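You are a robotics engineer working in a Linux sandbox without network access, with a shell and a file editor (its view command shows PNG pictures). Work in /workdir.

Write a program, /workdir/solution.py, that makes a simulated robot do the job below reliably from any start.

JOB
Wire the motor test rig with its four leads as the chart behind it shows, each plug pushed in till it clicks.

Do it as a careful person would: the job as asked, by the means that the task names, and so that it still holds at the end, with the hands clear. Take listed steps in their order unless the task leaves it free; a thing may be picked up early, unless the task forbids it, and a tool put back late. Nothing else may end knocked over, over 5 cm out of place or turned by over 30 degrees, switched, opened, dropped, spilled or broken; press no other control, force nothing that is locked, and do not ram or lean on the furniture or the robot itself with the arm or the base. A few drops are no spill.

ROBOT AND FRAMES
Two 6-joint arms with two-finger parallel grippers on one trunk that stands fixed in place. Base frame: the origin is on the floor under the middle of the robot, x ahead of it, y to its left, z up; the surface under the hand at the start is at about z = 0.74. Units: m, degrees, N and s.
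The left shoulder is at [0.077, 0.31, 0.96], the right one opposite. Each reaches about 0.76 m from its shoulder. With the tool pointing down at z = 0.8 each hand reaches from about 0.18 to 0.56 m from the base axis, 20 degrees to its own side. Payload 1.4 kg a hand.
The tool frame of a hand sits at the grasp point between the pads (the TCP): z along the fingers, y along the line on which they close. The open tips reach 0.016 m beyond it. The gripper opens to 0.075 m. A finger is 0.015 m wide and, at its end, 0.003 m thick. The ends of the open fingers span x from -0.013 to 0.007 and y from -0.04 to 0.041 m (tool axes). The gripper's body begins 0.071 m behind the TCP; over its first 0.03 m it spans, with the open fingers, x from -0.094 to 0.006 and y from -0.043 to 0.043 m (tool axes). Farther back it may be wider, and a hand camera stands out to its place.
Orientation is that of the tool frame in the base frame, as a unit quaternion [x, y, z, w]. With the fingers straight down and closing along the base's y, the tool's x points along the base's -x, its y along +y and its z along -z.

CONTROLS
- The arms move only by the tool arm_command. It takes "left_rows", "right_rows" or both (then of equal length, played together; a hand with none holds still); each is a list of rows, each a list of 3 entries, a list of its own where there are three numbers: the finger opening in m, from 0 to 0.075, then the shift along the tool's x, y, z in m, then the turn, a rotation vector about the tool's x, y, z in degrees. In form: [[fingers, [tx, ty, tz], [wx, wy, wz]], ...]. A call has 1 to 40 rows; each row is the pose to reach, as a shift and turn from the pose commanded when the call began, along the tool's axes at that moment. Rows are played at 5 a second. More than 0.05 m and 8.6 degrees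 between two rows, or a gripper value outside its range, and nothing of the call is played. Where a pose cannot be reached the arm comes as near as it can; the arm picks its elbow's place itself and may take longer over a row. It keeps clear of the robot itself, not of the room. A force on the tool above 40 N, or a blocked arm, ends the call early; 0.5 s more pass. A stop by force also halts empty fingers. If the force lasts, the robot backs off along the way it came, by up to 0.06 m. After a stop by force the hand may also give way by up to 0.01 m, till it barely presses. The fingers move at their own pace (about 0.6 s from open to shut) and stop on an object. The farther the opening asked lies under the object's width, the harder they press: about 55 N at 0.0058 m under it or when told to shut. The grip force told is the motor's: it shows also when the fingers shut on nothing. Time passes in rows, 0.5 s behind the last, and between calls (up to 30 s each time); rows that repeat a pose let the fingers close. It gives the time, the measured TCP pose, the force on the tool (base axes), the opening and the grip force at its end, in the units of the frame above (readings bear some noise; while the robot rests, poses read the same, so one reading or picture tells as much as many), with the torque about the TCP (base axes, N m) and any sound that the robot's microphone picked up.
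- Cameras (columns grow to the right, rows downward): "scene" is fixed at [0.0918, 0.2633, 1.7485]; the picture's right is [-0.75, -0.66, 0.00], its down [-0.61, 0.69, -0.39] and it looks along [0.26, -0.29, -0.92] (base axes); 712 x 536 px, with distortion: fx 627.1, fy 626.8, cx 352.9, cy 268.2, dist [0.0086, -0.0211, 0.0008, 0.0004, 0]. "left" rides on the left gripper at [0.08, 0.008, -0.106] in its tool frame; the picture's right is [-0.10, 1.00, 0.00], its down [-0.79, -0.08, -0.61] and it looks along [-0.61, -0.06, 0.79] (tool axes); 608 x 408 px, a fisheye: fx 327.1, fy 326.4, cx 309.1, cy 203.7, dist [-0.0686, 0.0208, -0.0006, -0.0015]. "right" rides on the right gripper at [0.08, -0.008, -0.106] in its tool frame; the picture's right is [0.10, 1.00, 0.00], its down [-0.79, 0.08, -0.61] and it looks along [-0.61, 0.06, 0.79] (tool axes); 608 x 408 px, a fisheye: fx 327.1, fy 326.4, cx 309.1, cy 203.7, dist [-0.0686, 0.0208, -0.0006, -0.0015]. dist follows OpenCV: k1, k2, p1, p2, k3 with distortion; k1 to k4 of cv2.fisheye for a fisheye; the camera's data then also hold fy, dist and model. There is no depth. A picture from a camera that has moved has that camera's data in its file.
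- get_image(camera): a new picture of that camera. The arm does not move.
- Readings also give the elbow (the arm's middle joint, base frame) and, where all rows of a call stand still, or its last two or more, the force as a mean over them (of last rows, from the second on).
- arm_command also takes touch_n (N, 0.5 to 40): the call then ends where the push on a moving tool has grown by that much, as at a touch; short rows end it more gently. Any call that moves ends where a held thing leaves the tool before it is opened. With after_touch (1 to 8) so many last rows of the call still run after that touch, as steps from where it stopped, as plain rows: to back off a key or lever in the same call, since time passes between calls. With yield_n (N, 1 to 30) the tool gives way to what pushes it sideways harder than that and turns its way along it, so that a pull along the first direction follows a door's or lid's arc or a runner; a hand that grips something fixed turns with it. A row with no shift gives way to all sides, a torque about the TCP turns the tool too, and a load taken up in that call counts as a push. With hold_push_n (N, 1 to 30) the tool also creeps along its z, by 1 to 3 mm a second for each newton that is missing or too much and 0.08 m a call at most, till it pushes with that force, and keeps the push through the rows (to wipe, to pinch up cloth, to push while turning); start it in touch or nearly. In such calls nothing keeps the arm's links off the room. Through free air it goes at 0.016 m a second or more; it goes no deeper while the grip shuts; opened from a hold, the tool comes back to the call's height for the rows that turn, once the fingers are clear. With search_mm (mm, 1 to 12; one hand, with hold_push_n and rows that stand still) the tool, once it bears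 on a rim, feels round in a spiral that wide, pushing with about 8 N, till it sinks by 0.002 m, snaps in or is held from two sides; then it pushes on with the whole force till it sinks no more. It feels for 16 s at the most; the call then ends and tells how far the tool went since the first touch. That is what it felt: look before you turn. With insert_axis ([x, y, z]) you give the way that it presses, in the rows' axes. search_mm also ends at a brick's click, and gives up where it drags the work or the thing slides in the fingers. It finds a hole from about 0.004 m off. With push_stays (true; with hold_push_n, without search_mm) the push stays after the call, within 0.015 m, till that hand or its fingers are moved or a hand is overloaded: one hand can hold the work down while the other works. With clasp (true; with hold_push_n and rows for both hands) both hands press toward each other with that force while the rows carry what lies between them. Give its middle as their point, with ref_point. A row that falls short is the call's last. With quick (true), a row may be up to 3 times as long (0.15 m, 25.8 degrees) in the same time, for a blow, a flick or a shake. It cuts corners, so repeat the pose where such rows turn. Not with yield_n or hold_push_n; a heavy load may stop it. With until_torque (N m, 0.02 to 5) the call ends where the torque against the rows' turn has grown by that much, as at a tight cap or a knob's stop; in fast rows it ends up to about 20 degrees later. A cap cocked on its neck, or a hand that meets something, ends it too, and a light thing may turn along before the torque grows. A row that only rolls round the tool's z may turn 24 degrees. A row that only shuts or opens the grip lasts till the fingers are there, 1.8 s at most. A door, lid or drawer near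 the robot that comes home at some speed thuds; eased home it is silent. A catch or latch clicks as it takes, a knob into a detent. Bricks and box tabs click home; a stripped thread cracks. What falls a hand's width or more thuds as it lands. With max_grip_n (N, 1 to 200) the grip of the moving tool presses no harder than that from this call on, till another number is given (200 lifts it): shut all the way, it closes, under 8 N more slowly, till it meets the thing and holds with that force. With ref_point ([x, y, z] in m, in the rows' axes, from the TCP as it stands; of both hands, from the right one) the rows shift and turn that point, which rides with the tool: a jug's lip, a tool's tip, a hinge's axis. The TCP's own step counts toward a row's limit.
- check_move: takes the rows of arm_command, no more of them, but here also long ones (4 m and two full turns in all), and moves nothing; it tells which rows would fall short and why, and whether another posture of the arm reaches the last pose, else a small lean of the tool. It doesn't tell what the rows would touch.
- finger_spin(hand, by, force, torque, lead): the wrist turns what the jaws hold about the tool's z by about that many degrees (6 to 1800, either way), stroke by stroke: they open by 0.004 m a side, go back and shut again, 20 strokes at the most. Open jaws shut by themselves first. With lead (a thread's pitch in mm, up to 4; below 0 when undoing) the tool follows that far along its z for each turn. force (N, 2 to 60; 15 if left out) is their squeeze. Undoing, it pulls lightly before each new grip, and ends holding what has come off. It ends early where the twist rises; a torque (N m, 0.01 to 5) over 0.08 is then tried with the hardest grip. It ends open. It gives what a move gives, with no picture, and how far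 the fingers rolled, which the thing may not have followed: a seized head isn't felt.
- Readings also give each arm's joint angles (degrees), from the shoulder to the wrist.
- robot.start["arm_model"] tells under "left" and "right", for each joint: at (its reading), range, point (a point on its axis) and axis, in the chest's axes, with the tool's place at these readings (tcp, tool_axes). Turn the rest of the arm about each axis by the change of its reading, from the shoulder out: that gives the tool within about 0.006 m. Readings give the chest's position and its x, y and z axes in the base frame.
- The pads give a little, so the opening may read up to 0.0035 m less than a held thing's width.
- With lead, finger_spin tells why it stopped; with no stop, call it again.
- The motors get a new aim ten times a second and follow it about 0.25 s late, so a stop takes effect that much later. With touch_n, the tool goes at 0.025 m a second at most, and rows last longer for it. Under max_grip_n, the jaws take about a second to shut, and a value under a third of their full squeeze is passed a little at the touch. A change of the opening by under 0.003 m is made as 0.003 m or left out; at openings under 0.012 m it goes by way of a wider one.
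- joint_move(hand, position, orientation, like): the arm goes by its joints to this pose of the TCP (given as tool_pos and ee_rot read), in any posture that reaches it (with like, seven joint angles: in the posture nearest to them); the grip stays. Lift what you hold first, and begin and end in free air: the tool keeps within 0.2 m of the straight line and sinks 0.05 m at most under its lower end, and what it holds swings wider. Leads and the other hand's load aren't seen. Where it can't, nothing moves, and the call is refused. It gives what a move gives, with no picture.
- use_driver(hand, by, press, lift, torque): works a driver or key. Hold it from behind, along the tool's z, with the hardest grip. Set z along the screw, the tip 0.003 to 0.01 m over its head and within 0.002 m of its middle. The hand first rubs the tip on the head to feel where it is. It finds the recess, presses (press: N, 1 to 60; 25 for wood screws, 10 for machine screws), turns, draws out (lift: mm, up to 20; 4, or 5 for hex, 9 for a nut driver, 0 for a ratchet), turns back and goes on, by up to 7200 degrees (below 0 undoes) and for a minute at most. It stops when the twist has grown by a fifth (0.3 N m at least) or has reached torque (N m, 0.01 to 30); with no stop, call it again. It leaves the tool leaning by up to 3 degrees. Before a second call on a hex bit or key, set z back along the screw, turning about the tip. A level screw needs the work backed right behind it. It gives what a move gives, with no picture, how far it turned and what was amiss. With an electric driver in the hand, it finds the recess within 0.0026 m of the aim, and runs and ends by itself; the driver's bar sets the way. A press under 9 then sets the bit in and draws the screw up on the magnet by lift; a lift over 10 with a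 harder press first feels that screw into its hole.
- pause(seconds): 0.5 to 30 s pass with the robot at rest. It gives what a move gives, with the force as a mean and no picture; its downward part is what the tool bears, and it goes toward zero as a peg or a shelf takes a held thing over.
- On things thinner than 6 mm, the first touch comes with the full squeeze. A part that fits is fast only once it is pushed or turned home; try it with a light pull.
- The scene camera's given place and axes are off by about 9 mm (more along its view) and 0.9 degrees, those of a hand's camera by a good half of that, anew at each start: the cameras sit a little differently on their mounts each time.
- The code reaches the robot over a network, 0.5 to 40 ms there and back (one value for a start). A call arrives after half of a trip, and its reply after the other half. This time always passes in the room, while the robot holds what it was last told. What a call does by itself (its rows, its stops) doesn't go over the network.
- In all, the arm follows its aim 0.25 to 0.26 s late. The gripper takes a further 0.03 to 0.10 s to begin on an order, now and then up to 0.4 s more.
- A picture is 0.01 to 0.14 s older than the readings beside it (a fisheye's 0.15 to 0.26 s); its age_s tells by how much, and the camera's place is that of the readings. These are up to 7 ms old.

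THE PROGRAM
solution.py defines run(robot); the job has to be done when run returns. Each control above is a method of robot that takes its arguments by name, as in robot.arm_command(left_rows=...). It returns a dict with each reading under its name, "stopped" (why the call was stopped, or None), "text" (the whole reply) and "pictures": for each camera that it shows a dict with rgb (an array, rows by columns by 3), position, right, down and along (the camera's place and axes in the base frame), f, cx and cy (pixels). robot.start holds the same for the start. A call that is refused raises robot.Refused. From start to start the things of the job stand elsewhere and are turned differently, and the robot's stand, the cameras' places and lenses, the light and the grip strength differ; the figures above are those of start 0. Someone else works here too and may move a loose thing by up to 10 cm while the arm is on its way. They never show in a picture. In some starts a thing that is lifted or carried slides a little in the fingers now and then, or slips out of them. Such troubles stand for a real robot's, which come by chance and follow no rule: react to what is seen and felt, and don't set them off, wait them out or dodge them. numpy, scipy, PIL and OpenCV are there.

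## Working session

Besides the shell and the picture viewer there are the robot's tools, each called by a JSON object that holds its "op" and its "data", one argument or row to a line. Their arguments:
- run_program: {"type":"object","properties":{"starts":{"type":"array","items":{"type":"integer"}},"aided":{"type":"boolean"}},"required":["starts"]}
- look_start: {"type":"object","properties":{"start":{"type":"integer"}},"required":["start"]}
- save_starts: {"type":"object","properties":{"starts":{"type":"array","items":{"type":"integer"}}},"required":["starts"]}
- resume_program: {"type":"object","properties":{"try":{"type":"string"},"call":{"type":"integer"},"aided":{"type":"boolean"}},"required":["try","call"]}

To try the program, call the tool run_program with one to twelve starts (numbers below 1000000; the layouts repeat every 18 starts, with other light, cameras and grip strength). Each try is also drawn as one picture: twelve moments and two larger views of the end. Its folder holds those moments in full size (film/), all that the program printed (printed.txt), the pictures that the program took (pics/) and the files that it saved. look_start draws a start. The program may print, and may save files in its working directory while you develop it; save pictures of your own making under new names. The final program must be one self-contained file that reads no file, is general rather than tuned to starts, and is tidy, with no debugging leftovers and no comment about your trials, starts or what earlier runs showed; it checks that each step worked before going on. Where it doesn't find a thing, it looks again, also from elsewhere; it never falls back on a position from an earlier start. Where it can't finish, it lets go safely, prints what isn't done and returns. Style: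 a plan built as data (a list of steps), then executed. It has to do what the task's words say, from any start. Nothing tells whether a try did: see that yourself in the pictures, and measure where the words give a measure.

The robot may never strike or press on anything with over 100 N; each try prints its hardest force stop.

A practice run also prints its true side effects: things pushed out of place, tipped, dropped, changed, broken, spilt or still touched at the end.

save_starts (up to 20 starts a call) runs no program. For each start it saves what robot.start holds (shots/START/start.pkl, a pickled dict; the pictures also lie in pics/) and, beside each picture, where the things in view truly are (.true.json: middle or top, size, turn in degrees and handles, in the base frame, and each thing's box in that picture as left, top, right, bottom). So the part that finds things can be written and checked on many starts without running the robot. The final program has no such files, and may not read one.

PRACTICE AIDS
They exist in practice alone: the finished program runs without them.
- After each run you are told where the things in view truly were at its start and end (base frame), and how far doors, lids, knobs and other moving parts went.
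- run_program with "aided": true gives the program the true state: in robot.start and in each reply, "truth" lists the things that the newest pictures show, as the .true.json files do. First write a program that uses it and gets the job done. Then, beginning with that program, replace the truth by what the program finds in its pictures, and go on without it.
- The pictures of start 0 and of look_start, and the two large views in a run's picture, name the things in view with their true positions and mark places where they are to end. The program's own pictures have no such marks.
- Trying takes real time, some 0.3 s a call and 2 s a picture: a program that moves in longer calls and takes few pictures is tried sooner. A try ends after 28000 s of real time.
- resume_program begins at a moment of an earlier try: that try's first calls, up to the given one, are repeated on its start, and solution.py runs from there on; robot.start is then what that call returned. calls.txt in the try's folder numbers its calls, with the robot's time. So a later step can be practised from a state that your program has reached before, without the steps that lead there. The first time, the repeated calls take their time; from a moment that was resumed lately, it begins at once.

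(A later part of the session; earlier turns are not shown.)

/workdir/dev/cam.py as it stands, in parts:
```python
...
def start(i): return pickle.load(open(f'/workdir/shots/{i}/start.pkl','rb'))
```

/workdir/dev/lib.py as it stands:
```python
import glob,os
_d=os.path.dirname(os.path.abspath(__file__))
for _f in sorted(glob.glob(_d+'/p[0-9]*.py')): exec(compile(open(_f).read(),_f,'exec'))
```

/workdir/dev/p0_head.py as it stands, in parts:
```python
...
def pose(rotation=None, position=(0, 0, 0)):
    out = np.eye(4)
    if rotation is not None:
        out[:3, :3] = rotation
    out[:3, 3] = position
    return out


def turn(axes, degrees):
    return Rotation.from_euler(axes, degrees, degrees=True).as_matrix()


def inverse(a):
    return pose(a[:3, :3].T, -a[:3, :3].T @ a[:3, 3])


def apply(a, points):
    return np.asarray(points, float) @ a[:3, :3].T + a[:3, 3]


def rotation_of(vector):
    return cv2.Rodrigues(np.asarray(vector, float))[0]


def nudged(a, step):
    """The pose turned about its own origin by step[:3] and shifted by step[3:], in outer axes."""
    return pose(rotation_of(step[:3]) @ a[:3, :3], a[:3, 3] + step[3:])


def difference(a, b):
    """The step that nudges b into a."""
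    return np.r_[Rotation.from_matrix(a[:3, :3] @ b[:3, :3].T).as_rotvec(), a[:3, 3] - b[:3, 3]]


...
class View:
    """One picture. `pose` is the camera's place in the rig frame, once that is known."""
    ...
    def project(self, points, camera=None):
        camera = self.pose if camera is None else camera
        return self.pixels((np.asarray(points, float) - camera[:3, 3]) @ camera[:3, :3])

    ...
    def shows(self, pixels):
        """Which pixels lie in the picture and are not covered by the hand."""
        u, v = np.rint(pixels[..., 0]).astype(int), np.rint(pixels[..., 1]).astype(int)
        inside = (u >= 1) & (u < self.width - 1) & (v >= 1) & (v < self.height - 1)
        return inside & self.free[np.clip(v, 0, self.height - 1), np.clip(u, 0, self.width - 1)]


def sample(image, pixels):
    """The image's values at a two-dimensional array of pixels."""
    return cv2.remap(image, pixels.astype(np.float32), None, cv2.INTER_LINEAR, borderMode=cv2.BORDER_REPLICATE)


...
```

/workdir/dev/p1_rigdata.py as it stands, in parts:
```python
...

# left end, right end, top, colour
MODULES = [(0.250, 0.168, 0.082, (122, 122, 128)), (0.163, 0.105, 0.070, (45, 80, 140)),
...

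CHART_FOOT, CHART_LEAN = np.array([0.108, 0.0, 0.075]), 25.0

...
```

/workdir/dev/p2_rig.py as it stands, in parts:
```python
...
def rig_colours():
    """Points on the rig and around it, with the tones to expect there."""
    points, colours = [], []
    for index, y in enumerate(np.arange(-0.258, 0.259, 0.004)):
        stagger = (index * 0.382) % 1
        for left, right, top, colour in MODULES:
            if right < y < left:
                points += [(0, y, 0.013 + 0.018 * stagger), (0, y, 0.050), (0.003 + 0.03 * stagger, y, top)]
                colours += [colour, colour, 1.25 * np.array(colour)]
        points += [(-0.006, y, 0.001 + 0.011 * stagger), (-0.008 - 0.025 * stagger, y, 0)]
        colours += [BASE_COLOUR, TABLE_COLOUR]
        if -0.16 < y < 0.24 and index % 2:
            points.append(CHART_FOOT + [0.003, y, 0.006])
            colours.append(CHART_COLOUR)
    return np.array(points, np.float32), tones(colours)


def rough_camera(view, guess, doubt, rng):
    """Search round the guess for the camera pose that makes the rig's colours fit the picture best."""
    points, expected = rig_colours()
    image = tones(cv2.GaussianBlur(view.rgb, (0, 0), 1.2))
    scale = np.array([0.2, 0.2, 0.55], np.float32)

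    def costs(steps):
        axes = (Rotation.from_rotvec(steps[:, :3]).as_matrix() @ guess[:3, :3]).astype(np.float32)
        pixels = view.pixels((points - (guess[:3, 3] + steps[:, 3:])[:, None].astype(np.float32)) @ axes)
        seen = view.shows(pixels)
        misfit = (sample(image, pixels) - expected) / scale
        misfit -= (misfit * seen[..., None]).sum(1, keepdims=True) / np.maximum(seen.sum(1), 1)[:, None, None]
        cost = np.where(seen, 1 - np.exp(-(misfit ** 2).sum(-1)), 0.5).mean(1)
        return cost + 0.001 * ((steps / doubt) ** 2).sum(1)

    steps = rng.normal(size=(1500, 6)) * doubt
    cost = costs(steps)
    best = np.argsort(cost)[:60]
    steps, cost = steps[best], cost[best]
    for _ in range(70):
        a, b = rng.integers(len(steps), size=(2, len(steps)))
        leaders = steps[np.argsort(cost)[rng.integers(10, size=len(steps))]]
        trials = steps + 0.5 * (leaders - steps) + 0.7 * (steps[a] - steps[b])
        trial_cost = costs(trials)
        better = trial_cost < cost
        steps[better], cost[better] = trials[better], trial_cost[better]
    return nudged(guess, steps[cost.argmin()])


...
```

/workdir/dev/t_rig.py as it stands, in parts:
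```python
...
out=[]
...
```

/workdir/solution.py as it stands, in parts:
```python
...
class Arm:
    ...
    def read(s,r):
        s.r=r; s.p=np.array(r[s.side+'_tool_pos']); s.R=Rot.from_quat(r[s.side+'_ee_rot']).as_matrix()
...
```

```bash
cd /workdir/dev; cat > t3.py <<'EOF'
exec(open('t_rig.py').read().split('T=[]')[0])
points,expected=rig_colours()
keys=[tuple(e.round(3))+(p[0]>0.002,) for e,p in zip(expected,points)]
for key in dict.fromkeys(keys):
    sel=np.array([q==key for q in keys]); C=[]
    for k in (0,2,5,6,7,11,12,13,14,15):
        v=out[k]; px=v.project(points,v.pose)[None]; seen=v.shows(px)[0]
        if (seen&sel).sum()>5: C.append(np.median(sample(v.rgb,px)[0][seen&sel],0))
    print(points[keys.index(key)],np.median(C,0).round(),np.std(C,0).round())
EOF
python3 t3.py 2>/dev/null | tail -13
```

```text
[-0.006 -0.258  0.001] [101.  84.  58.] [5. 4. 3.]
[-0.008 -0.258  0.   ] [127. 135. 120.] [6. 6. 6.]
[ 0.       -0.246     0.015628] [148. 144. 133.] [16. 16. 16.]
[ 0.00738 -0.246    0.07   ] [225. 211. 202.] [59. 56. 55.]
[ 0.111 -0.158  0.081] [208. 194. 181.] [12.  9.  8.]
[ 0.       -0.154     0.029776] [37. 36. 35.] [3. 4. 4.]
[ 0.03096 -0.154    0.07   ] [91. 89. 88.] [20. 20. 20.]
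[0.      0.002   0.02794] [31. 69. 66.] [ 6. 11. 11.]
[0.0279 0.002  0.07  ] [ 71. 123. 125.] [14. 15. 16.]
[0.       0.106    0.026716] [38. 59. 90.] [ 5.  7. 11.]
[0.02586 0.106   0.07   ] [ 87. 110. 157.] [20. 23. 29.]
[0.       0.17     0.028732] [93. 92. 94.] [11. 10.  9.]
[0.02922 0.17    0.082  ] [171. 161. 163.] [12.  9.  9.]
```

```bash
cd /workdir/dev; python3 - <<'EOF'
s=open('p1_rigdata.py').read()
a=s.index('# left end'); b=s.index('CHART_FOOT,')
s=s[:a]+'''# left end, right end, top, colour of the front, colour of the top
MODULES = [(0.250, 0.168, 0.082, (93, 92, 94), (165, 158, 160)), (0.163, 0.105, 0.070, (38, 59, 90), (80, 105, 152)),
           (0.100, 0.000, 0.070, (31, 69, 66), (66, 120, 120)), (-0.005, -0.155, 0.070, (37, 36, 35), (80, 78, 77)),
           (-0.160, -0.250, 0.070, (148, 144, 133), (222, 210, 200))]
BASE_COLOUR, TABLE_COLOUR, CHART_COLOUR = (105, 86, 60), (127, 135, 120), (208, 194, 181)

'''+s[b:]
open('p1_rigdata.py','w').write(s)
s=open('p2_rig.py').read()
s=s.replace('for left, right, top, colour in MODULES','for left, right, top, front_colour, top_colour in MODULES').replace('[colour, colour, 1.25 * np.array(colour)]','[front_colour, front_colour, top_colour]').replace('[0.2, 0.2, 0.55]','[0.14, 0.14, 0.45]')
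open('p2_rig.py','w').write(s)
s=open('t_rig.py').read().split('points,expected=')[0]
open('t_rig.py','w').write(s)
EOF
python3 t_rig.py 2>/dev/null
```

```text
0 7 ffffttc 0.23 [-0.8  3.8 -0.6] [-9.4 -9.1 11.6] | [ 0.1 -1.2  0.1] [ 0.4  0.9 -6.8] 0.37 0.04
1 11 fffffcccccc 0.31 [-1.   0.8 -0.4] [-10.9 -15.2   7.4] | [ 0.1 -2.8 -0.2] [  5.3  11.6 -14.9] 0.34 0.03
2 6 ffffcc 0.11 [-1.5 -0.1 -0.2] [ -1.4 -35.   -4.2] | [-0.5 -3.1 -0.7] [ -0.9   1.5 -10. ] 0.35 0.03
3 6 ffffff 0.21 [-1.6  0.2 -0.3] [  0.9 -30.1  -2.9] | [-0.1 -1.7 -0.5] [ 0.3  2.3 -5.9] 0.35 0.03
4 6 ffffff 0.14 [-1.7 -0.  -0.4] [  1.2 -29.1  -3.7] | [-0.3 -1.9 -0.6] [-1.6  3.7 -5.8] 0.36 0.02
5 8 ffffffcc 0.44 [-2.  -0.4 -0.6] [  0.8 -31.9  -6.5] | [ 0.1 -1.8  0.1] [-0.5 -1.1 -5.8] 0.38 0.03
6 6 fffffc 0.29 [-2.1 -0.4 -1. ] [  2.4 -33.2  -7.6] | [ 0.6 -2.1  0.6] [ 0.7 -3.4 -8. ] 0.34 0.02
7 7 ffffccc 0.43 [-1.9 -0.4 -0.1] [  4.6 -11.3 -11.7] | [ 0.  -2.2 -0.1] [ -0.3  -0.4 -10.6] 0.34 0.03
8 5 fffcc 0.27 [-2.1  0.4 -1.8] [-9.8 -9.7  7.5] | [ 0.  -1.4 -0.6] [-4.1  1.1 -6.2] 0.35 0.02
9 4 ffff 0.39 [-1.8 -0.6 -0.4] [  3.5 -15.1   1.8] | [-0.8 -0.1 -0.7] [0.4 6.6 0.1] 0.35 0.02
10 3 fff 0.06 [-1.9  0.  -2. ] [-8.8 -3.7  2.5] | [-0.   0.4 -1. ] [ 6.4 17.7 -4. ] 0.35 0.02
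11 9 fffcccccc 0.33 [-1.1  3.3 -0.6] [ -6.3 -16.9   1.3] | [ 0.9 -0.8  1.2] [ 16.9   5.7 -10.9] 0.38 0.03
12 11 fffffcccccc 0.39 [ 3.7 -2.4 -3. ] [-16.2   7.2   5.3] | [-1.  -2.8 -1.3] [  2.6   7.8 -20.9] 0.35 0.03
13 8 fffffccc 0.42 [ 3.6 -3.9 -1.6] [-19.  -20.1   9.3] | [ 0.9 -0.3  1.3] [-2.6 -5.9  2.6] 0.36 0.03
14 9 ffffffccc 0.25 [ 3.6 -4.3 -1.8] [-11.6  -1.6  -1.7] | [ 0.3 -0.4  0.5] [-0.2 -1.8  0.3] 0.35 0.03
15 7 ffffffc 0.42 [ 3.4 -4.5 -1.5] [-9.8  0.2 -2.6] | [ 0.3 -1.8  0.4] [-0.2 -3.1 -5.6] 0.36 0.03
16 6 ffffff 0.19 [ 3.2 -4.7 -1.4] [-9.6 -2.8 -5.2] | [-0.3 -2.6 -0.5] [-0.3  3.4 -9.7] 0.39 0.03
17 3 fff 0.05 [ 3.6 -1.4 -1.7] [ -9.  -27.8   8.4] | [-0.   0.2 -0.1] [ 4.6 -1.  -1.1] 0.35 0.02
18 4 ffcc 0.09 [ 1.7 -8.4 -5. ] [ -2.4  -7.8 -13.5] | [-0.7 -3.5 -1.8] [  7.1   5.7 -19.9] 0.34 0.02
19 0  nan [ 2.5 -0.4 -7.7] [-25.4 -19.9  10. ] | [-0. -0.  0.] [0. 0. 0.] 0.35 0.01
```

```bash
cd /workdir/dev; cat > p5_kin.py <<'EOF'
# ---------------------------------------------------------------- the arms

class Chain:
    """An arm's kinematics over its six joints, in the base frame; angles in degrees."""

    def __init__(self, model, chest):
        self.moving = [i for i, axis in enumerate(model["axis"]) if np.linalg.norm(axis) > 0.5]
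        self.rest = np.array(model["at"])[self.moving]
        self.limits = np.array(model["range"])[self.moving]
        self.points = apply(chest, model["point"])[self.moving]
        axes = np.array(model["axis"])[self.moving] @ chest[:3, :3].T
        self.axes = axes / np.linalg.norm(axes, axis=1, keepdims=True)
        tool_axes = Rotation.from_matrix(np.array(model["tool_axes"]).T).as_matrix()
        self.tool = chest @ pose(tool_axes, model["tcp"])

    def forward(self, angles):
        """The tool's pose, and how it turns and shifts with each joint (per degree)."""
        frame, axes, points = np.eye(4), [], []
        for point, axis, angle in zip(self.points, self.axes, np.radians(angles - self.rest)):
            axes.append(frame[:3, :3] @ axis)
            points.append(apply(frame, point))
            rotation = rotation_of(axis * angle)
            frame = frame @ pose(rotation, point - rotation @ point)
        tool = frame @ self.tool
        return tool, np.radians(np.c_[axes, np.cross(axes, tool[:3, 3] - points)].T)

    def solve(self, goal, start):
        """Joint angles within their ranges that come nearest to the goal, and whether they reach it."""
        angles, weight = np.array(start, float), np.array([0.2, 0.2, 0.2, 1, 1, 1])
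        for _ in range(40):
            tool, slopes = self.forward(angles)
            error, slopes = difference(goal, tool) * weight, slopes * weight[:, None]
            if np.linalg.norm(error) < 2e-5:
                return angles, True
            step = np.linalg.solve(slopes.T @ slopes + 1e-9 * np.eye(6), slopes.T @ error)
            angles = np.clip(angles + step / max(1, np.abs(step).max() / 15), *self.limits.T)
        return angles, False


EOF
cat > t4.py <<'EOF'
from lib import *
import pickle
s=pickle.load(open('../shots/0/start.pkl','rb'))
L=pickle.load(open('../runs/004_start0/log.pkl','rb'))
chest=pose(np.array(s['chest axes']).T,s['chest position'])
ch={h:Chain(s['arm_model'][h],chest) for h in ('left','right')}
for e in L:
    h=e['side']; r=e['state']; T=pose(Rotation.from_quat(r[h+'_ee_rot']).as_matrix(),r[h+'_tool_pos'])
    q=np.array(r[h+'_joint angles'])[ch[h].moving]
    d=difference(T,ch[h].forward(q)[0])
    v=View(e['r']['pictures'][h]); M=inverse(T)@v.reported
    print(h,np.degrees(d[:3]).round(2),(d[3:]*1000).round(1),(ch[h].solve(T,q)[0]-q).round(2),(M[:3,3]*1000).round(1),Rotation.from_matrix(M[:3,:3]).as_rotvec(degrees=True).round(1))
EOF
python3 t4.py
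```

```text
right [ 0.08 -0.08  0.11] [-0.1  0.3 -0. ] [ 0.03 -0.08  0.09 -0.12 -0.08 -0.05] [  78.8   -7.6 -105.2] [-30.6 -27.8  81.1]
right [ 0.08 -0.04  0.06] [ 0.1 -0.  -0.1] [-0.05  0.    0.04 -0.1  -0.12 -0.06] [  79.1   -7.5 -105.9] [-30.5 -27.8  81.1]
right [-0.04  0.02 -0.07] [-0.2 -0.2 -0.4] [ 0.    0.04  0.04 -0.03  0.06  0.05] [  79.4   -7.4 -105.8] [-30.5 -27.7  81.2]
right [0.03 0.03 0.04] [ 0.   0.2 -0.1] [-0.    0.03 -0.04  0.02 -0.06 -0.02] [  79.8   -7.5 -105.7] [-30.5 -27.8  81.1]
right [ 0.03 -0.    0.13] [0.2 0.4 0.3] [ 0.    0.01 -0.09  0.03 -0.08 -0.1 ] [  79.6   -7.6 -105.8] [-30.5 -27.8  81.2]
right [ 0.03  0.03 -0.06] [-0.3 -0.1 -0.7] [ 0.    0.02  0.13 -0.13 -0.01  0.07] [  79.    -7.7 -105.9] [-30.4 -27.7  81.1]
right [-0.07 -0.01  0.08] [-0.5  0.3 -0.3] [ 0.08  0.02  0.04 -0.02  0.05 -0.02] [  79.5   -7.7 -105.9] [-30.5 -27.6  81.2]
right [-0.04 -0.03 -0.03] [0.  0.4 0.3] [ 0.07  0.03 -0.12  0.12  0.08  0.08] [  79.4   -8.  -105.4] [-30.6 -27.7  81.1]
right [0.02 0.   0.04] [-0.3  0.3  0.1] [ 0.06 -0.03  0.02  0.   -0.01  0.03] [  79.2   -7.9 -105.4] [-30.7 -27.7  81.1]
right [ 0.06 -0.12  0.06] [0.1 0.2 0.1] [ 0.03 -0.09  0.11 -0.16  0.01 -0.03] [  79.2   -7.8 -106.3] [-30.4 -27.6  81.2]
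right [-0.1   0.01  0.1 ] [-0.3  0.2 -0.1] [0.1  0.   0.03 0.   0.1  0.01] [  79.    -8.2 -105.7] [-30.6 -27.6  81.1]
right [ 0.13  0.04 -0.04] [-0.5  0.1 -0.1] [-0.02 -0.06  0.12 -0.05 -0.11  0.07] [  79.    -7.6 -105.4] [-30.6 -27.9  81. ]
left [ 0.    0.03 -0.  ] [-0.3 -0.3  0.1] [ 0.06  0.01 -0.04  0.07  0.01  0.06] [  79.4    8.  -105.7] [-28.5 -31.5  91.6]
left [-0.07  0.03  0.09] [-0.2  0.1 -0.1] [-0.03 -0.03  0.05 -0.01 -0.04  0.08] [  79.6    8.4 -106. ] [-28.4 -31.4  91.9]
left [0.15 0.11 0.08] [-0.5  0.4 -0.3] [ 0.02  0.04 -0.03  0.18  0.11  0.06] [  79.8    8.3 -105.9] [-28.4 -31.4  91.7]
left [ 0.04 -0.09  0.18] [0.3 0.1 0.5] [ 0.02 -0.02 -0.07  0.09  0.16  0.15] [  79.9    8.6 -106.2] [-28.3 -31.4  91.8]
left [ 0.01  0.05 -0.07] [-0.5  0.1  0.1] [ 0.02 -0.08  0.11  0.01 -0.04 -0.03] [  79.7    8.2 -105.9] [-28.4 -31.3  91.7]
left [-0.02 -0.06  0.09] [0.1 0.4 0.1] [-0.05 -0.06  0.08 -0.07  0.03  0.03] [  79.5    8.4 -105.9] [-28.3 -31.4  91.8]
left [-0.03  0.04 -0.06] [-0.4 -0.1  0.2] [ 0.02 -0.05  0.05  0.02 -0.04 -0.03] [  80.     8.3 -106.3] [-28.3 -31.2  91.9]
left [-0.01  0.1   0.06] [-0.5  0.4 -0.3] [-0.06 -0.    0.11 -0.02 -0.04 -0.01] [  78.7    7.5 -105.9] [-28.5 -31.4  91.7]
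```

```bash
cd /workdir; cat > dev/xlib.py <<'EOF'
from lib import *
import pickle,time
LOG=[]
def tool_R(pitch,yaw=0.0,roll=0.0): return turn('z',yaw)@turn('x',roll)@turn('y',180-pitch)
class XArm:
    def __init__(s,robot,side):
        s.robot=robot; s.side=side; s.read(robot.start); s.cmd=s.T.copy(); s.grip=0.075
        chest=pose(np.array(robot.start['chest axes']).T,robot.start['chest position'])
        s.chain=Chain(robot.start['arm_model'][side],chest)
    def read(s,r):
        s.r=r; s.T=pose(Rotation.from_quat(r[s.side+'_ee_rot']).as_matrix(),r[s.side+'_tool_pos'])
    def rows(s,goals,step=0.035,astep=7,hold=0):
        rows=[]; prev=s.cmd
        for g in goals:
            d=difference(g,prev); n=int(max(1,np.ceil(np.linalg.norm(d[3:])/step),np.ceil(np.degrees(np.linalg.norm(d[:3]))/astep)))
            for k in range(1,n+1):
                rel=inverse(s.cmd)@nudged(prev,d*k/n)
                rows.append([s.grip,rel[:3,3].tolist(),Rotation.from_matrix(rel[:3,:3]).as_rotvec(degrees=True).tolist()])
            prev=g
        return rows+[rows[-1]]*hold
    def path(s,goals,grip=None,step=0.035,hold=0,tag='',**kw):
        if grip is not None: s.grip=grip
        r=s.robot.arm_command(**{s.side+'_rows':s.rows(goals,step,hold=hold)},**kw)
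        s.cmd=goals[-1]; s.read(r); LOG.append(dict(kind='move',tag=tag,side=s.side,cmd=s.cmd,r=r,goals=goals))
        if r['stopped']: print('STOP',r['stopped'])
        return r
    def go(s,p,R,**kw): return s.path([pose(R,p)],**kw)
    def pause(s,t=0.5,tag=''):
        r=s.robot.pause(seconds=t); s.read(r); LOG.append(dict(kind='pause',tag=tag,side=s.side,cmd=s.cmd,r=r)); return r
    def pic(s,tag=''):
        r=s.robot.get_image(camera=s.side); LOG.append(dict(kind='pic',tag=tag,side=s.side,r=r,state=s.r)); return r['pictures'][s.side]
def save(robot): pickle.dump(dict(log=LOG,start=robot.start),open('log.pkl','wb'))
EOF
cat > solution.py <<'EOF'
import sys; sys.path.insert(0,'/workdir/dev')
from xlib import *
def run(robot):
    t0=time.time()
    L,R=XArm(robot,'left'),XArm(robot,'right')
    rng=np.random.default_rng(1)
    L.go([0.30,0.35,0.95],tool_R(10),hold=2)
    for A,sg in ((R,-1),(L,1)):
        A.go([0.33,0.2*sg,0.90],tool_R(20),hold=3); A.pic('far')
        for o in (0.075,0.05,0.035,0.021,0.012,0.0):
            A.go([0.33,0.2*sg,0.93],tool_R(5),grip=o,hold=5); A.pic('fingers')
        for k in range(14):
            p=[rng.uniform(0.36,0.43),sg*rng.uniform(-0.06,0.24),rng.uniform(0.80,0.86)]
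            A.go(p,tool_R(rng.uniform(20,36),rng.uniform(-25,25)),grip=0.021,tag='rand')
            A.pause(0.5); A.pause(0.5); A.pic('rand')
        if A is R:
            base=pose(tool_R(30),[0.42,-0.1,0.81]); A.path([base],hold=3)
            for ax in (3,4,5):
                for v in (2,4,6,8,10,8,6,4,2,0,-2,-4,-6,-8,-10,0):
                    d=np.zeros(6); d[ax]=v*0.001; A.path([nudged(base,d)],hold=1,tag=f'step{ax}')
            A.go([0.36,-0.2,0.9],tool_R(0),grip=0.021,hold=2)
            for p in ([0.36,-0.06,0.92],[0.40,-0.07,0.95]):
                L.go(p+np.array([0,0.08,0]),tool_R(15,-70),grip=0.075,hold=4); L.pic('side')
            L.go([0.30,0.35,0.95],tool_R(10),hold=2)
            A.go([0.30,-0.35,0.95],tool_R(10),hold=2)
        print(time.time()-t0)
    save(robot)
EOF
```

```text
(no output)
```

{"op": "run_program", "data": {
  "starts": [0]
}}

```text
start 0: the program ran to its end; ended at 183 s after 197 calls; force stops 0; side effects: none; picture: runs/005_start0/film.png
truly, at the start (base frame, m): red lead middle [0.333, 0.035, 0.743]; red lead plug middle [0.436, 0.068, 0.745], turned -87.0 degrees; red lead plug middle [0.438, 0.01, 0.745], turned -87.0 degrees; red lead middle [0.285, -0.237, 0.743]; red lead plug middle [0.392, -0.221, 0.745], turned -97.0 degrees; red lead plug middle [0.385, -0.279, 0.745], turned -97.0 degrees; blue lead middle [0.269, -0.138, 0.743]; blue lead plug middle [0.37, -0.094, 0.746], turned -82.0 degrees; blue lead plug middle [0.379, -0.152, 0.746], turned -82.0 degrees; black lead middle [0.272, 0.209, 0.743]; black lead plug middle [0.38, 0.202, 0.745], turned -110.0 degrees; black lead plug middle [0.361, 0.147, 0.745], turned -109.0 degrees; arm board middle [0.397, -0.425, 0.748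], turned -90.0 degrees; orange motor arm middle [0.3, -0.423, 0.771], turned -88.0 degrees; blue motor arm middle [0.365, -0.423, 0.771], turned -89.0 degrees; orange motor arm middle [0.429, -0.423, 0.771], turned -91.0 degrees
truly, at the end (base frame, m): red lead middle [0.333, 0.035, 0.743]; red lead plug middle [0.436, 0.068, 0.745], turned -87.0 degrees; red lead plug middle [0.438, 0.01, 0.745], turned -87.0 degrees; red lead middle [0.285, -0.237, 0.743]; red lead plug middle [0.392, -0.221, 0.745], turned -97.0 degrees; red lead plug middle [0.385, -0.279, 0.745], turned -97.0 degrees; blue lead middle [0.269, -0.138, 0.743]; blue lead plug middle [0.37, -0.094, 0.746], turned -82.0 degrees; blue lead plug middle [0.379, -0.152, 0.746], turned -82.0 degrees; black lead middle [0.272, 0.209, 0.743]; black lead plug middle [0.38, 0.202, 0.745], turned -110.0 degrees; black lead plug middle [0.361, 0.147, 0.745], turned -109.0 degrees; orange motor arm middle [0.3, -0.423, 0.771], turned -88.0 degrees; blue motor arm middle [0.365, -0.423, 0.771], turned -89.0 degrees; arm board middle [0.397, -0.425, 0.748], turned -90.0 degrees; orange motor arm middle [0.429, -0.423, 0.771], turned -91.0 degrees
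43.741209983825684
68.50363731384277
```

```bash
cd /workdir/dev; cat > t5.py <<'EOF'
from lib import *
import pickle
np.set_printoptions(linewidth=200,suppress=True)
D=pickle.load(open('../runs/005_start0/log.pkl','rb')); s=D['start']
chest=pose(np.array(s['chest axes']).T,s['chest position'])
ch={h:Chain(s['arm_model'][h],chest) for h in ('left','right')}
prev={h:ch[h].rest for h in ch}; pc=dict(prev)
for e in D['log']:
    if e['kind']=='pic': continue
    h=e['side']; r=e['r']; T=pose(Rotation.from_quat(r[h+'_ee_rot']).as_matrix(),r[h+'_tool_pos'])
    q=np.array(r[h+'_joint angles'])[ch[h].moving]
    qc=ch[h].solve(e['cmd'],q)[0]
    if h=='right': print(e['kind'][0],e['tag'],r['time'],'dcmd',(qc-pc[h]).round(1),'err',(q-qc).round(1),(difference(T,e['cmd'])[3:]*1000).round(1),r[h+'_ft_force'])
    pc[h]=qc
EOF
python3 t5.py
```

```text
m  3.4 dcmd [ -6.2 -12.4  41.9 -48.2   7.9  -6.6] err [ 0.3  0.8 -0.6  1.1 -1.   0.7] [-4.1  3.8 -2.2] [4.4, 3.8, 1.3]
m  5.6 dcmd [ -3.   11.  -19.2  22.2  -5.6  -1.9] err [ 0.2 -1.2  1.5 -0.9  0.5  0.4] [-2.8 -0.8 -0.6] [-6.2, -0.7, -2.5]
m  7.5 dcmd [ 0.  0. -0.  0.  0.  0.] err [ 0.2 -1.   1.4 -0.8  0.5  0.4] [-3.  -1.2 -1. ] [-7.0, -2.4, -2.0]
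m  9.4 dcmd [-0. -0.  0. -0. -0. -0.] err [ 0.2 -1.1  1.4 -0.8  0.5  0.4] [-2.7 -1.2 -0.8] [-4.3, -0.8, -3.1]
m  11.4 dcmd [ 0.  0. -0.  0.  0.  0.] err [ 0.2 -1.   1.4 -0.8  0.5  0.4] [-2.5 -1.2 -0.7] [-5.3, -0.7, -2.2]
m  13.1 dcmd [ 0.  0. -0.  0.  0.  0.] err [ 0.2 -0.9  1.3 -0.5  0.5  0.4] [-3.3 -1.5 -1.2] [-6.8, -1.0, -2.0]
m  15.0 dcmd [0. 0. 0. 0. 0. 0.] err [ 0.2 -0.9  1.3 -0.5  0.5  0.4] [-3.  -1.4 -1.1] [-6.1, -1.0, -2.1]
m rand 16.6 dcmd [ -1.5   3.7  32.6 -63.9  13.3   3.7] err [ 0.7  0.  -0.8  2.5 -1.  -0.6] [-5.6  4.8 -0.8] [1.4, 1.1, 2.6]
p  17.7 dcmd [-0. -0. -0.  0.  0. -0.] err [ 0.6  0.  -0.8  0.4 -0.9 -0.5] [2.4 6.6 2.7] [0.6, 1.5, 2.1]
p  18.7 dcmd [0. 0. 0. 0. 0. 0.] err [ 0.6  0.  -0.8  0.4 -0.9 -0.5] [2.3 6.5 2.6] [0.3, 1.1, 3.6]
m rand 19.8 dcmd [  6.8   3.1 -12.9  21.7   5.9  21.5] err [-0.4 -1.   0.7 -2.7 -1.2 -2.4] [6.5 2.9 4.5] [-4.7, -3.1, 0.9]
p  20.8 dcmd [-0.  0. -0. -0. -0. -0.] err [-0.4 -0.9  0.7 -0.7 -0.7 -0.8] [-0.1 -0.8  1.8] [-5.3, -3.7, 0.4]
p  21.8 dcmd [0. 0. 0. 0. 0. 0.] err [-0.4 -0.9  0.7 -0.7 -0.7 -0.8] [-0.  -0.7  1.8] [-5.0, -3.7, 0.5]
m rand 23.1 dcmd [ 10.8   9.  -10.2  -2.9   1.4  -4.1] err [-0.2 -1.3  1.1  0.7 -1.1  1. ] [-6.7 -2.2  1.3] [-5.8, -5.4, 1.4]
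p  24.1 dcmd [-0. -0.  0. -0. -0. -0.] err [-0.2 -1.3  1.1  0.7 -0.7  0.7] [-6.1 -2.9  1.6] [-4.3, -3.9, 1.3]
p  25.1 dcmd [ 0.  0. -0.  0.  0.  0.] err [-0.2 -1.2  1.1  0.7 -0.7  0.7] [-6.1 -2.7  1.6] [-4.6, -4.7, 1.7]
m rand 26.4 dcmd [ 12.   16.8 -31.9  27.   -2.5  16.8] err [-0.5 -2.   1.6 -2.9  0.6 -1.9] [ 9.  -0.8  9.2] [-5.6, -6.8, -0.3]
p  27.4 dcmd [-0.  0. -0.  0. -0.  0.] err [-0.4 -1.8  1.5 -0.7  0.5 -0.9] [ 2.1 -5.5  7. ] [-6.1, -8.4, 0.1]
p  28.4 dcmd [0. 0. 0. 0. 0. 0.] err [-0.4 -1.8  1.5 -0.7  0.5 -0.9] [ 2.2 -5.4  7. ] [-6.5, -8.3, -0.5]
m rand 30.1 dcmd [ -6.2 -14.6  28.5 -35.6  -9.7 -42.1] err [ 0.2  2.  -1.1  2.2  1.4  2.4] [ -4.1  -3.8 -12.2] [4.8, 5.6, -1.8]
p  31.2 dcmd [ 0.  0. -0.  0. -0. -0.] err [ 0.2  2.  -1.1  0.9  0.6  0.8] [ -0.9   0.  -10. ] [5.8, 6.5, -3.0]
p  32.2 dcmd [0. 0. 0. 0. 0. 0.] err [ 0.2  2.  -1.1  0.9  0.6  0.8] [ -1.   0. -10.] [4.5, 5.2, -2.1]
m rand 33.3 dcmd [-10.6   0.2  -1.6  13.4  -7.6  -8.4] err [-0.2  1.2  0.7 -2.2  1.1  1.1] [ 3.2 -2.2 -8.6] [2.2, 1.1, -3.1]
p  34.3 dcmd [-0.  0. -0.  0.  0. -0.] err [-0.3  1.2  0.7 -1.3  0.4  0.5] [-0.3 -3.6 -9.4] [1.7, 0.5, -2.7]
p  35.3 dcmd [0. 0. 0. 0. 0. 0.] err [-0.3  1.2  0.7 -1.3  0.4  0.5] [-0.3 -3.4 -9.3] [1.1, 1.0, -2.9]
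m rand 36.6 dcmd [ 18.6   7.2 -15.1   5.3  18.9  32.2] err [-0.  -1.5  2.2 -2.9 -2.  -2.7] [-3.1  3.5  2.4] [-4.7, -4.5, 0.2]
p  37.7 dcmd [-0.  0. -0.  0. -0. -0.] err [ 0.1 -1.5  2.1 -1.9 -0.7 -0.7] [-3.6  0.2  2.1] [-5.1, -7.9, 0.2]
p  38.7 dcmd [ 0.  0. -0.  0. -0.  0.] err [ 0.1 -1.4  2.1 -1.9 -0.7 -0.7] [-3.5  0.2  2.2] [-6.1, -7.4, 0.5]
m rand 40.0 dcmd [ -0.7  17.8 -32.3  29.3   4.2  29.3] err [ 0.3 -1.4  1.6 -3.6 -1.1 -2.7] [1.9 9.6 6.1] [-6.7, -8.1, -0.9]
p  41.0 dcmd [-0.  0. -0.  0. -0. -0.] err [ 0.3 -1.4  1.5 -1.2 -0.8 -0.9] [-3.2  3.3  4.5] [-7.6, -9.2, 0.3]
p  42.0 dcmd [ 0.  0. -0.  0. -0.  0.] err [ 0.3 -1.3  1.5 -1.2 -0.7 -0.8] [-3.   3.3  4.5] [-6.9, -7.9, -0.5]
m rand 43.9 dcmd [-30.9 -36.3  59.1 -36.7 -25.6 -67.4] err [ 0.4  1.6 -0.5  0.5  2.2  3.4] [-1.6 -2.  -7.6] [6.1, 1.2, -1.4]
p  45.0 dcmd [ 0.  0. -0.  0.  0. -0.] err [ 0.2  1.5 -0.2  0.   0.9  1.1] [-1.5 -0.9 -7.7] [6.7, 3.1, -1.3]
p  46.0 dcmd [0. 0. 0. 0. 0. 0.] err [ 0.2  1.5 -0.2  0.   0.9  1.1] [-1.6 -0.9 -7.8] [6.6, 2.2, -1.3]
m rand 47.1 dcmd [ 15.8   6.9 -12.8   8.6   6.3  15.6] err [-0.4 -0.7  0.3 -1.7 -1.4 -2. ] [5.3 3.7 4.6] [-6.0, -3.3, 0.0]
p  48.1 dcmd [-0.  0. -0. -0. -0. -0.] err [-0.2 -0.6  0.3 -0.4 -0.7 -0.8] [0.9 1.1 2.8] [-6.4, -5.3, -0.9]
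p  49.1 dcmd [ 0.  0. -0.  0.  0.  0.] err [-0.2 -0.5  0.2 -0.4 -0.7 -0.8] [1.  1.1 2.9] [-6.4, -5.0, -0.1]
m rand 50.8 dcmd [ -7.6  -3.8  17.5 -18.4  14.3  20.2] err [ 0.2  1.7 -1.4  1.2 -0.9 -1.2] [-1.8  2.7 -6.6] [6.3, 3.5, -2.4]
p  51.8 dcmd [-0.  0. -0.  0.  0.  0.] err [ 0.1  1.7 -1.2  0.9 -0.9 -1. ] [-1.6  2.7 -6.9] [6.1, 4.4, -2.7]
p  52.9 dcmd [0. 0. 0. 0. 0. 0.] err [ 0.1  1.7 -1.2  0.9 -0.9 -1. ] [-1.6  2.6 -6.9] [5.3, 4.0, -2.0]
m rand 54.0 dcmd [ -2.1 -17.7  11.5   0.7  -7.3 -15.1] err [ 0.4  1.1 -1.1 -0.7  1.2  1.8] [7.3 2.9 0.8] [4.3, 3.9, -0.1]
p  55.0 dcmd [ 0.  0. -0.  0.  0.  0.] err [ 0.4  1.1 -0.9 -0.7  0.5  0.6] [ 5.5  3.4 -0.5] [3.9, 3.2, -0.5]
p  56.0 dcmd [-0. -0.  0. -0.  0. -0.] err [ 0.4  1.1 -0.8 -0.7  0.5  0.6] [ 5.4  3.3 -0.6] [4.0, 4.1, -0.4]
m rand 58.2 dcmd [ 28.8  34.6 -45.8  16.2   4.1  10.3] err [-0.5 -1.2  0.6 -1.1 -0.7 -1. ] [3.6 0.6 7.8] [-5.8, -8.9, 0.1]
p  59.2 dcmd [-0.  0. -0.  0. -0. -0.] err [-0.5 -1.   0.3 -0.4 -0.7 -1. ] [ 2.9 -0.5  6.7] [-5.3, -8.4, -0.3]
p  60.2 dcmd [0. 0. 0. 0. 0. 0.] err [-0.5 -1.   0.3 -0.4 -0.7 -1. ] [ 3.  -0.4  6.7] [-5.1, -7.0, -0.1]
m rand 61.2 dcmd [ -6.3 -10.6  18.1 -11.7  -5.5 -11.8] err [-0.2  2.  -1.5  3.1  1.3  1.7] [ -1.8  -8.3 -10.4] [5.3, 4.7, -1.9]
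p  62.2 dcmd [ 0.  0. -0.  0.  0. -0.] err [-0.3  1.7 -0.9  0.7  0.6  0.5] [ 2.  -2.9 -8.2] [5.9, 6.4, -1.8]
p  63.2 dcmd [0. 0. 0. 0. 0. 0.] err [-0.3  1.7 -0.9  0.7  0.6  0.5] [ 1.9 -3.  -8.2] [5.6, 5.8, -0.8]
m  65.1 dcmd [-13.    1.6   3.8  -0.5   3.7   9.9] err [-0.2  0.2 -0.5  0.2 -0.9 -1.1] [1.1 0.7 0.1] [2.3, 1.0, 1.1]
m step3 66.0 dcmd [-0.2  0.3 -0.5  0.1 -0.1 -0.2] err [-0.1 -0.1 -0.1  0.1 -0.8 -1. ] [-0.9  0.7  0.1] [0.6, -0.3, 1.2]
m step3 66.9 dcmd [-0.2  0.3 -0.5  0.1 -0.1 -0.2] err [-0.  -0.3  0.4 -0.  -0.7 -0.8] [-2.6  0.3  0. ] [-2.4, -1.2, -0.1]
m step3 67.8 dcmd [-0.2  0.3 -0.5  0.1 -0.1 -0.2] err [ 0.  -0.6  0.9 -0.2 -0.6 -0.7] [-4.1 -0.1  0. ] [-3.6, -1.8, 0.5]
m step3 68.8 dcmd [-0.2  0.3 -0.5  0.1 -0.1 -0.1] err [ 0.2 -0.9  1.3 -0.3 -0.6 -0.5] [-5.9 -0.3  0. ] [-5.5, -3.4, 1.1]
m step3 69.7 dcmd [-0.2  0.3 -0.5  0.1 -0.1 -0.1] err [ 0.4 -1.2  1.4 -0.5 -0.5 -0.4] [-5.9  1.   1.8] [-5.8, -3.0, 1.0]
m step3 70.6 dcmd [ 0.2 -0.3  0.5 -0.1  0.1  0.1] err [ 0.2 -0.9  0.9 -0.3 -0.6 -0.5] [-3.8  1.   2. ] [-3.8, -3.2, 1.1]
m step3 71.5 dcmd [ 0.2 -0.3  0.5 -0.1  0.1  0.1] err [ 0.1 -0.6  0.5 -0.2 -0.6 -0.7] [-1.9  1.4  2.1] [-0.9, -0.6, 0.7]
m step3 72.4 dcmd [ 0.2 -0.3  0.5 -0.1  0.1  0.2] err [ 0.1 -0.3 -0.  -0.  -0.6 -0.7] [-0.4  2.   2.1] [0.2, 0.0, 0.7]
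m step3 73.3 dcmd [ 0.2 -0.3  0.5 -0.1  0.1  0.2] err [-0.1  0.  -0.5  0.1 -0.7 -0.9] [1.4 2.4 2.2] [0.9, 0.8, 1.2]
m step3 74.2 dcmd [ 0.2 -0.3  0.5 -0.1  0.1  0.2] err [-0.1  0.2 -0.9  0.3 -0.8 -0.8] [3.1 2.9 1.9] [4.6, 2.2, 1.1]
m step3 75.1 dcmd [ 0.2 -0.3  0.5 -0.1  0.1  0.2] err [-0.2  0.5 -1.1  0.4 -0.7 -0.8] [3.4 2.1 0.8] [3.8, 2.0, -0.8]
m step3 76.0 dcmd [ 0.2 -0.3  0.5 -0.1  0.1  0.2] err [-0.4  0.8 -1.   0.6 -0.8 -0.8] [ 2.4  0.4 -1.5] [6.1, 2.7, -0.5]
m step3 77.0 dcmd [ 0.2 -0.3  0.5 -0.1  0.1  0.2] err [-0.4  1.1 -1.   0.7 -0.8 -0.9] [ 1.5 -0.6 -3.5] [5.5, 2.4, -1.6]
m step3 77.9 dcmd [ 0.2 -0.3  0.4 -0.1  0.1  0.2] err [-0.4  1.4 -0.9  0.8 -0.7 -0.8] [-0.3 -1.4 -5.9] [6.6, 2.5, -1.4]
m step3 78.8 dcmd [ 0.2 -0.3  0.4 -0.1  0.1  0.2] err [-0.4  1.5 -0.8  0.7 -0.8 -0.8] [-2.  -2.  -8.3] [7.3, 3.7, -1.7]
m step3 79.7 dcmd [-0.8  1.4 -2.3  0.6 -0.4 -0.8] err [ 0.2  0.2  1.3  0.1 -0.5 -0.1] [-9.5 -3.2 -7.7] [-3.6, -1.5, -1.7]
m step4 80.6 dcmd [ 0.3  0.2 -0.3  0.2  0.1  0.2] err [ 0.   0.   1.1 -0.1 -0.6 -0.4] [-6.6 -2.5 -5.3] [-3.9, -2.8, -1.6]
m step4 81.5 dcmd [ 0.3  0.2 -0.3  0.2  0.1  0.2] err [-0.1 -0.2  1.2 -0.3 -0.6 -0.6] [-6.4 -2.9 -4.7] [-3.3, -3.3, -0.7]
m step4 82.4 dcmd [ 0.3  0.2 -0.3  0.2  0.1  0.2] err [-0.3 -0.4  1.1 -0.5 -0.7 -0.7] [-3.5 -2.7 -2.4] [-3.5, -4.4, 0.0]
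m step4 83.3 dcmd [ 0.3  0.2 -0.3  0.2  0.1  0.2] err [-0.5 -0.5  1.2 -0.7 -0.8 -1. ] [-2.3 -3.7 -1.4] [-4.8, -4.7, 0.3]
m step4 84.2 dcmd [ 0.3  0.2 -0.3  0.2  0.1  0.2] err [-0.4 -0.7  1.1 -0.9 -0.8 -0.9] [-1.7 -2.2  0.4] [-5.4, -3.9, -0.7]
m step4 85.1 dcmd [-0.3 -0.2  0.3 -0.2 -0.1 -0.2] err [-0.2 -0.5  0.8 -0.7 -0.7 -0.7] [-1.4 -0.5  0.6] [-5.1, -3.4, 0.1]
m step4 86.0 dcmd [-0.3 -0.2  0.3 -0.2 -0.1 -0.2] err [-0.1 -0.3  0.5 -0.5 -0.6 -0.4] [-0.9  0.8  0.5] [-1.9, -0.7, 0.0]
m step4 87.0 dcmd [-0.3 -0.2  0.3 -0.2 -0.1 -0.2] err [ 0.  -0.1  0.1 -0.3 -0.5 -0.2] [-0.3  2.1  0.8] [-1.7, -1.8, -0.4]
m step4 87.9 dcmd [-0.3 -0.2  0.3 -0.2 -0.1 -0.2] err [ 0.3  0.  -0.2 -0.1 -0.4 -0.1] [-0.1  3.7  0.8] [-0.7, 0.9, -0.4]
m step4 88.8 dcmd [-0.3 -0.2  0.3 -0.2 -0.1 -0.2] err [ 0.4  0.2 -0.5  0.1 -0.3  0.2] [0.3 4.2 0.5] [1.3, 2.5, -0.2]
m step4 89.7 dcmd [-0.3 -0.2  0.3 -0.2 -0.1 -0.2] err [ 0.4  0.4 -0.8  0.3 -0.1  0.4] [1.2 4.9 0.5] [2.1, 3.3, 0.1]
m step4 90.6 dcmd [-0.3 -0.2  0.3 -0.2 -0.1 -0.2] err [ 0.3  0.6 -1.   0.5 -0.   0.6] [1.4 4.1 0. ] [4.0, 3.6, -0.8]
m step4 91.5 dcmd [-0.3 -0.2  0.3 -0.2 -0.1 -0.2] err [ 0.3  0.8 -1.1  0.7  0.1  0.5] [ 1.2  3.9 -0.9] [3.9, 4.3, -0.1]
m step4 92.4 dcmd [-0.3 -0.2  0.3 -0.2 -0.1 -0.2] err [ 0.3  1.  -0.8  0.8  0.2  0.6] [-1.1  1.7 -3.7] [4.9, 4.4, -1.1]
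m step4 93.3 dcmd [-0.3 -0.2  0.3 -0.2 -0.1 -0.2] err [ 0.3  1.1 -0.6  0.8  0.3  0.5] [-2.2  0.  -5.5] [5.1, 5.4, -2.3]
m step4 94.2 dcmd [ 1.3  1.  -1.6  0.9  0.6  1.2] err [-0.5  0.2  1.  -0.3 -0.3 -0.6] [-3.8 -6.4 -5.6] [-0.6, -2.0, -1.3]
m step5 95.2 dcmd [-0.  -0.3 -0.1  0.4 -0.  -0. ] err [-0.4  0.5  1.1 -0.6 -0.3 -0.6] [-3.9 -5.9 -7.4] [-0.7, -1.6, -2.2]
m step5 96.1 dcmd [ 0.  -0.3 -0.1  0.4 -0.  -0. ] err [-0.3  0.7  1.2 -0.8 -0.3 -0.6] [-4.7 -5.3 -9.4] [-1.5, -1.3, -3.0]
m step5 97.0 dcmd [-0.  -0.3 -0.2  0.4 -0.  -0. ] err [-0.3  0.9  1.3 -1.1 -0.3 -0.6] [ -5.   -5.5 -11.4] [-0.8, -2.3, -2.9]
m step5 97.9 dcmd [ 0.  -0.3 -0.2  0.4 -0.  -0. ] err [-0.3  1.1  1.2 -1.  -0.3 -0.6] [ -5.   -5.4 -12.6] [-1.6, -1.8, -3.4]
m step5 98.8 dcmd [-0.  -0.3 -0.2  0.4 -0.  -0. ] err [-0.3  1.4  1.2 -0.9 -0.3 -0.6] [ -6.1  -6.2 -14.2] [-0.6, -1.4, -4.1]
m step5 99.7 dcmd [ 0.   0.3  0.2 -0.4  0.   0. ] err [-0.3  1.1  1.1 -0.4 -0.3 -0.6] [ -6.2  -6.1 -12.2] [0.9, -0.1, -2.4]
m step5 100.6 dcmd [ 0.   0.3  0.2 -0.4  0.   0. ] err [-0.3  0.9  0.9 -0.  -0.3 -0.6] [ -6.1  -6.  -10.2] [1.7, -0.3, -2.7]
m step5 101.5 dcmd [ 0.   0.3  0.2 -0.4  0.   0. ] err [-0.3  0.6  0.8  0.4 -0.3 -0.6] [-6.1 -5.9 -8.2] [1.3, -0.6, -1.5]
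m step5 102.4 dcmd [ 0.   0.3  0.1 -0.4  0.   0. ] err [-0.3  0.4  0.5  0.7 -0.3 -0.6] [-5.8 -5.7 -6.2] [0.1, -1.4, 0.2]
m step5 103.3 dcmd [ 0.   0.3  0.1 -0.4  0.  -0. ] err [-0.3  0.1  0.4  0.7 -0.3 -0.6] [-4.6 -4.8 -3.6] [-0.8, -2.1, 0.0]
m step5 104.2 dcmd [ 0.   0.3  0.1 -0.4  0.  -0. ] err [-0.3 -0.2  0.2  0.6 -0.3 -0.6] [-3.  -3.9 -1.3] [-0.3, 0.8, -0.1]
m step5 105.2 dcmd [ 0.   0.3  0.1 -0.4  0.  -0. ] err [-0.2 -0.3  0.1  0.7 -0.3 -0.6] [-1.8 -3.   0.9] [-0.2, -2.0, 1.2]
m step5 106.1 dcmd [ 0.   0.3  0.1 -0.4  0.  -0. ] err [-0.2 -0.6 -0.   0.9 -0.3 -0.6] [-1.3 -2.8  3. ] [-0.6, -1.4, 1.7]
m step5 107.0 dcmd [ 0.   0.3  0.1 -0.4  0.  -0. ] err [-0.2 -0.9 -0.1  0.7 -0.3 -0.6] [ 0.9 -1.6  5.7] [-1.2, -1.0, 2.8]
m step5 107.9 dcmd [-0.   0.3  0.1 -0.4  0.  -0. ] err [-0.2 -1.2 -0.2  0.8 -0.3 -0.6] [ 1.9 -0.3  7.6] [-1.7, -2.4, 3.3]
m step5 108.8 dcmd [ 0.  -1.4 -0.7  2.   0.  -0. ] err [-0.2  0.2  0.4 -0.9 -0.3 -0.6] [ 1. -1. -2.] [-1.4, -2.4, -1.6]
m  110.7 dcmd [-16.2  -6.  -16.1  48.  -15.6 -12.6] err [ 0.2  1.4  1.3 -1.1  0.8  0.9] [ -3.3  -1.7 -12.4] [-0.8, 1.0, -3.7]
m  121.0 dcmd [-27.3 -26.3  17.6  -1.1  -1.9 -27.2] err [ 0.4  0.5 -0.9 -0.2  0.9  1. ] [ 5.2 -1.1  2. ] [4.3, -1.3, 1.8]
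```

```bash
cd /workdir/dev; cat > t6.py <<'EOF'
from lib import *
import pickle
np.set_printoptions(linewidth=200,suppress=True)
D=pickle.load(open('../runs/005_start0/log.pkl','rb')); s=D['start']
chest=pose(np.array(s['chest axes']).T,s['chest position'])
ch={h:Chain(s['arm_model'][h],chest) for h in ('left','right')}
for hh in ('right','left'):
  E=[];Tq=[]
  for e in D['log']:
    if e['kind']=='pic' or e['side']!=hh or e['tag']=='rand': continue
    h=e['side']; r=e['r']; T=pose(Rotation.from_quat(r[h+'_ee_rot']).as_matrix(),r[h+'_tool_pos'])
    q=np.array(r[h+'_joint angles'])[ch[h].moving]
    qc=ch[h].solve(e['cmd'],q)[0]; J=np.degrees(ch[h].forward(q)[1])
    E.append(np.radians(q-qc)); Tq.append(J.T@np.r_[r[h+'_wrist_torque'],r[h+'_ft_force']])
  E=np.array(E);Tq=np.array(Tq)
  for j in range(6):
    c=np.polyfit(E[:,j],Tq[:,j],1); print(hh,j,'kp',c[0].round(1),'zero at',np.degrees(-c[1]/c[0]).round(2),'res',np.std(Tq[:,j]-np.polyval(c,E[:,j])).round(3),'tau range',Tq[:,j].min().round(2),Tq[:,j].max().round(2))
P=[e for e in D['log'] if e['kind']=='pic']
ims=[e['r']['pictures'][e['side']]['rgb'][::-1,::-1,::-1] for e in P if e['tag'] in('fingers','side')]
ims=ims[:8]+ims[8::2]+ims[-1:]
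cv2.imwrite('../view/a.png',np.clip(np.vstack([np.hstack(ims[k:k+3]) for k in (0,3,6,9)])*1.3,0,255))
EOF
python3 t6.py
```

```text
right 0 kp 57.3 zero at -0.01 res 0.329 tau range -0.92 0.87
right 1 kp -14.8 zero at 1.27 res 0.68 tau range -1.13 1.7
right 2 kp 102.8 zero at 0.06 res 0.866 tau range -2.64 3.51
right 3 kp -61.5 zero at 0.13 res 0.952 tau range -1.77 2.81
right 4 kp -2.1 zero at -0.64 res 0.183 tau range -0.5 0.34
right 5 kp 10.4 zero at 0.04 res 0.136 tau range -0.5 0.31
left 0 kp 48.8 zero at 0.04 res 0.405 tau range -1.04 0.78
left 1 kp -27.6 zero at 0.58 res 0.539 tau range -1.16 1.75
left 2 kp 121.6 zero at 0.06 res 0.836 tau range -2.57 3.43
left 3 kp -78.7 zero at 0.0 res 1.154 tau range -1.8 2.59
left 4 kp 0.2 zero at 8.48 res 0.211 tau range -0.41 0.44
left 5 kp 13.9 zero at 0.08 res 0.187 tau range -0.44 0.33[ WARN:0@0.350] global loadsave.cpp:1063 imwrite_ Unsupported depth image for selected encoder is fallbacked to CV_8U.
```

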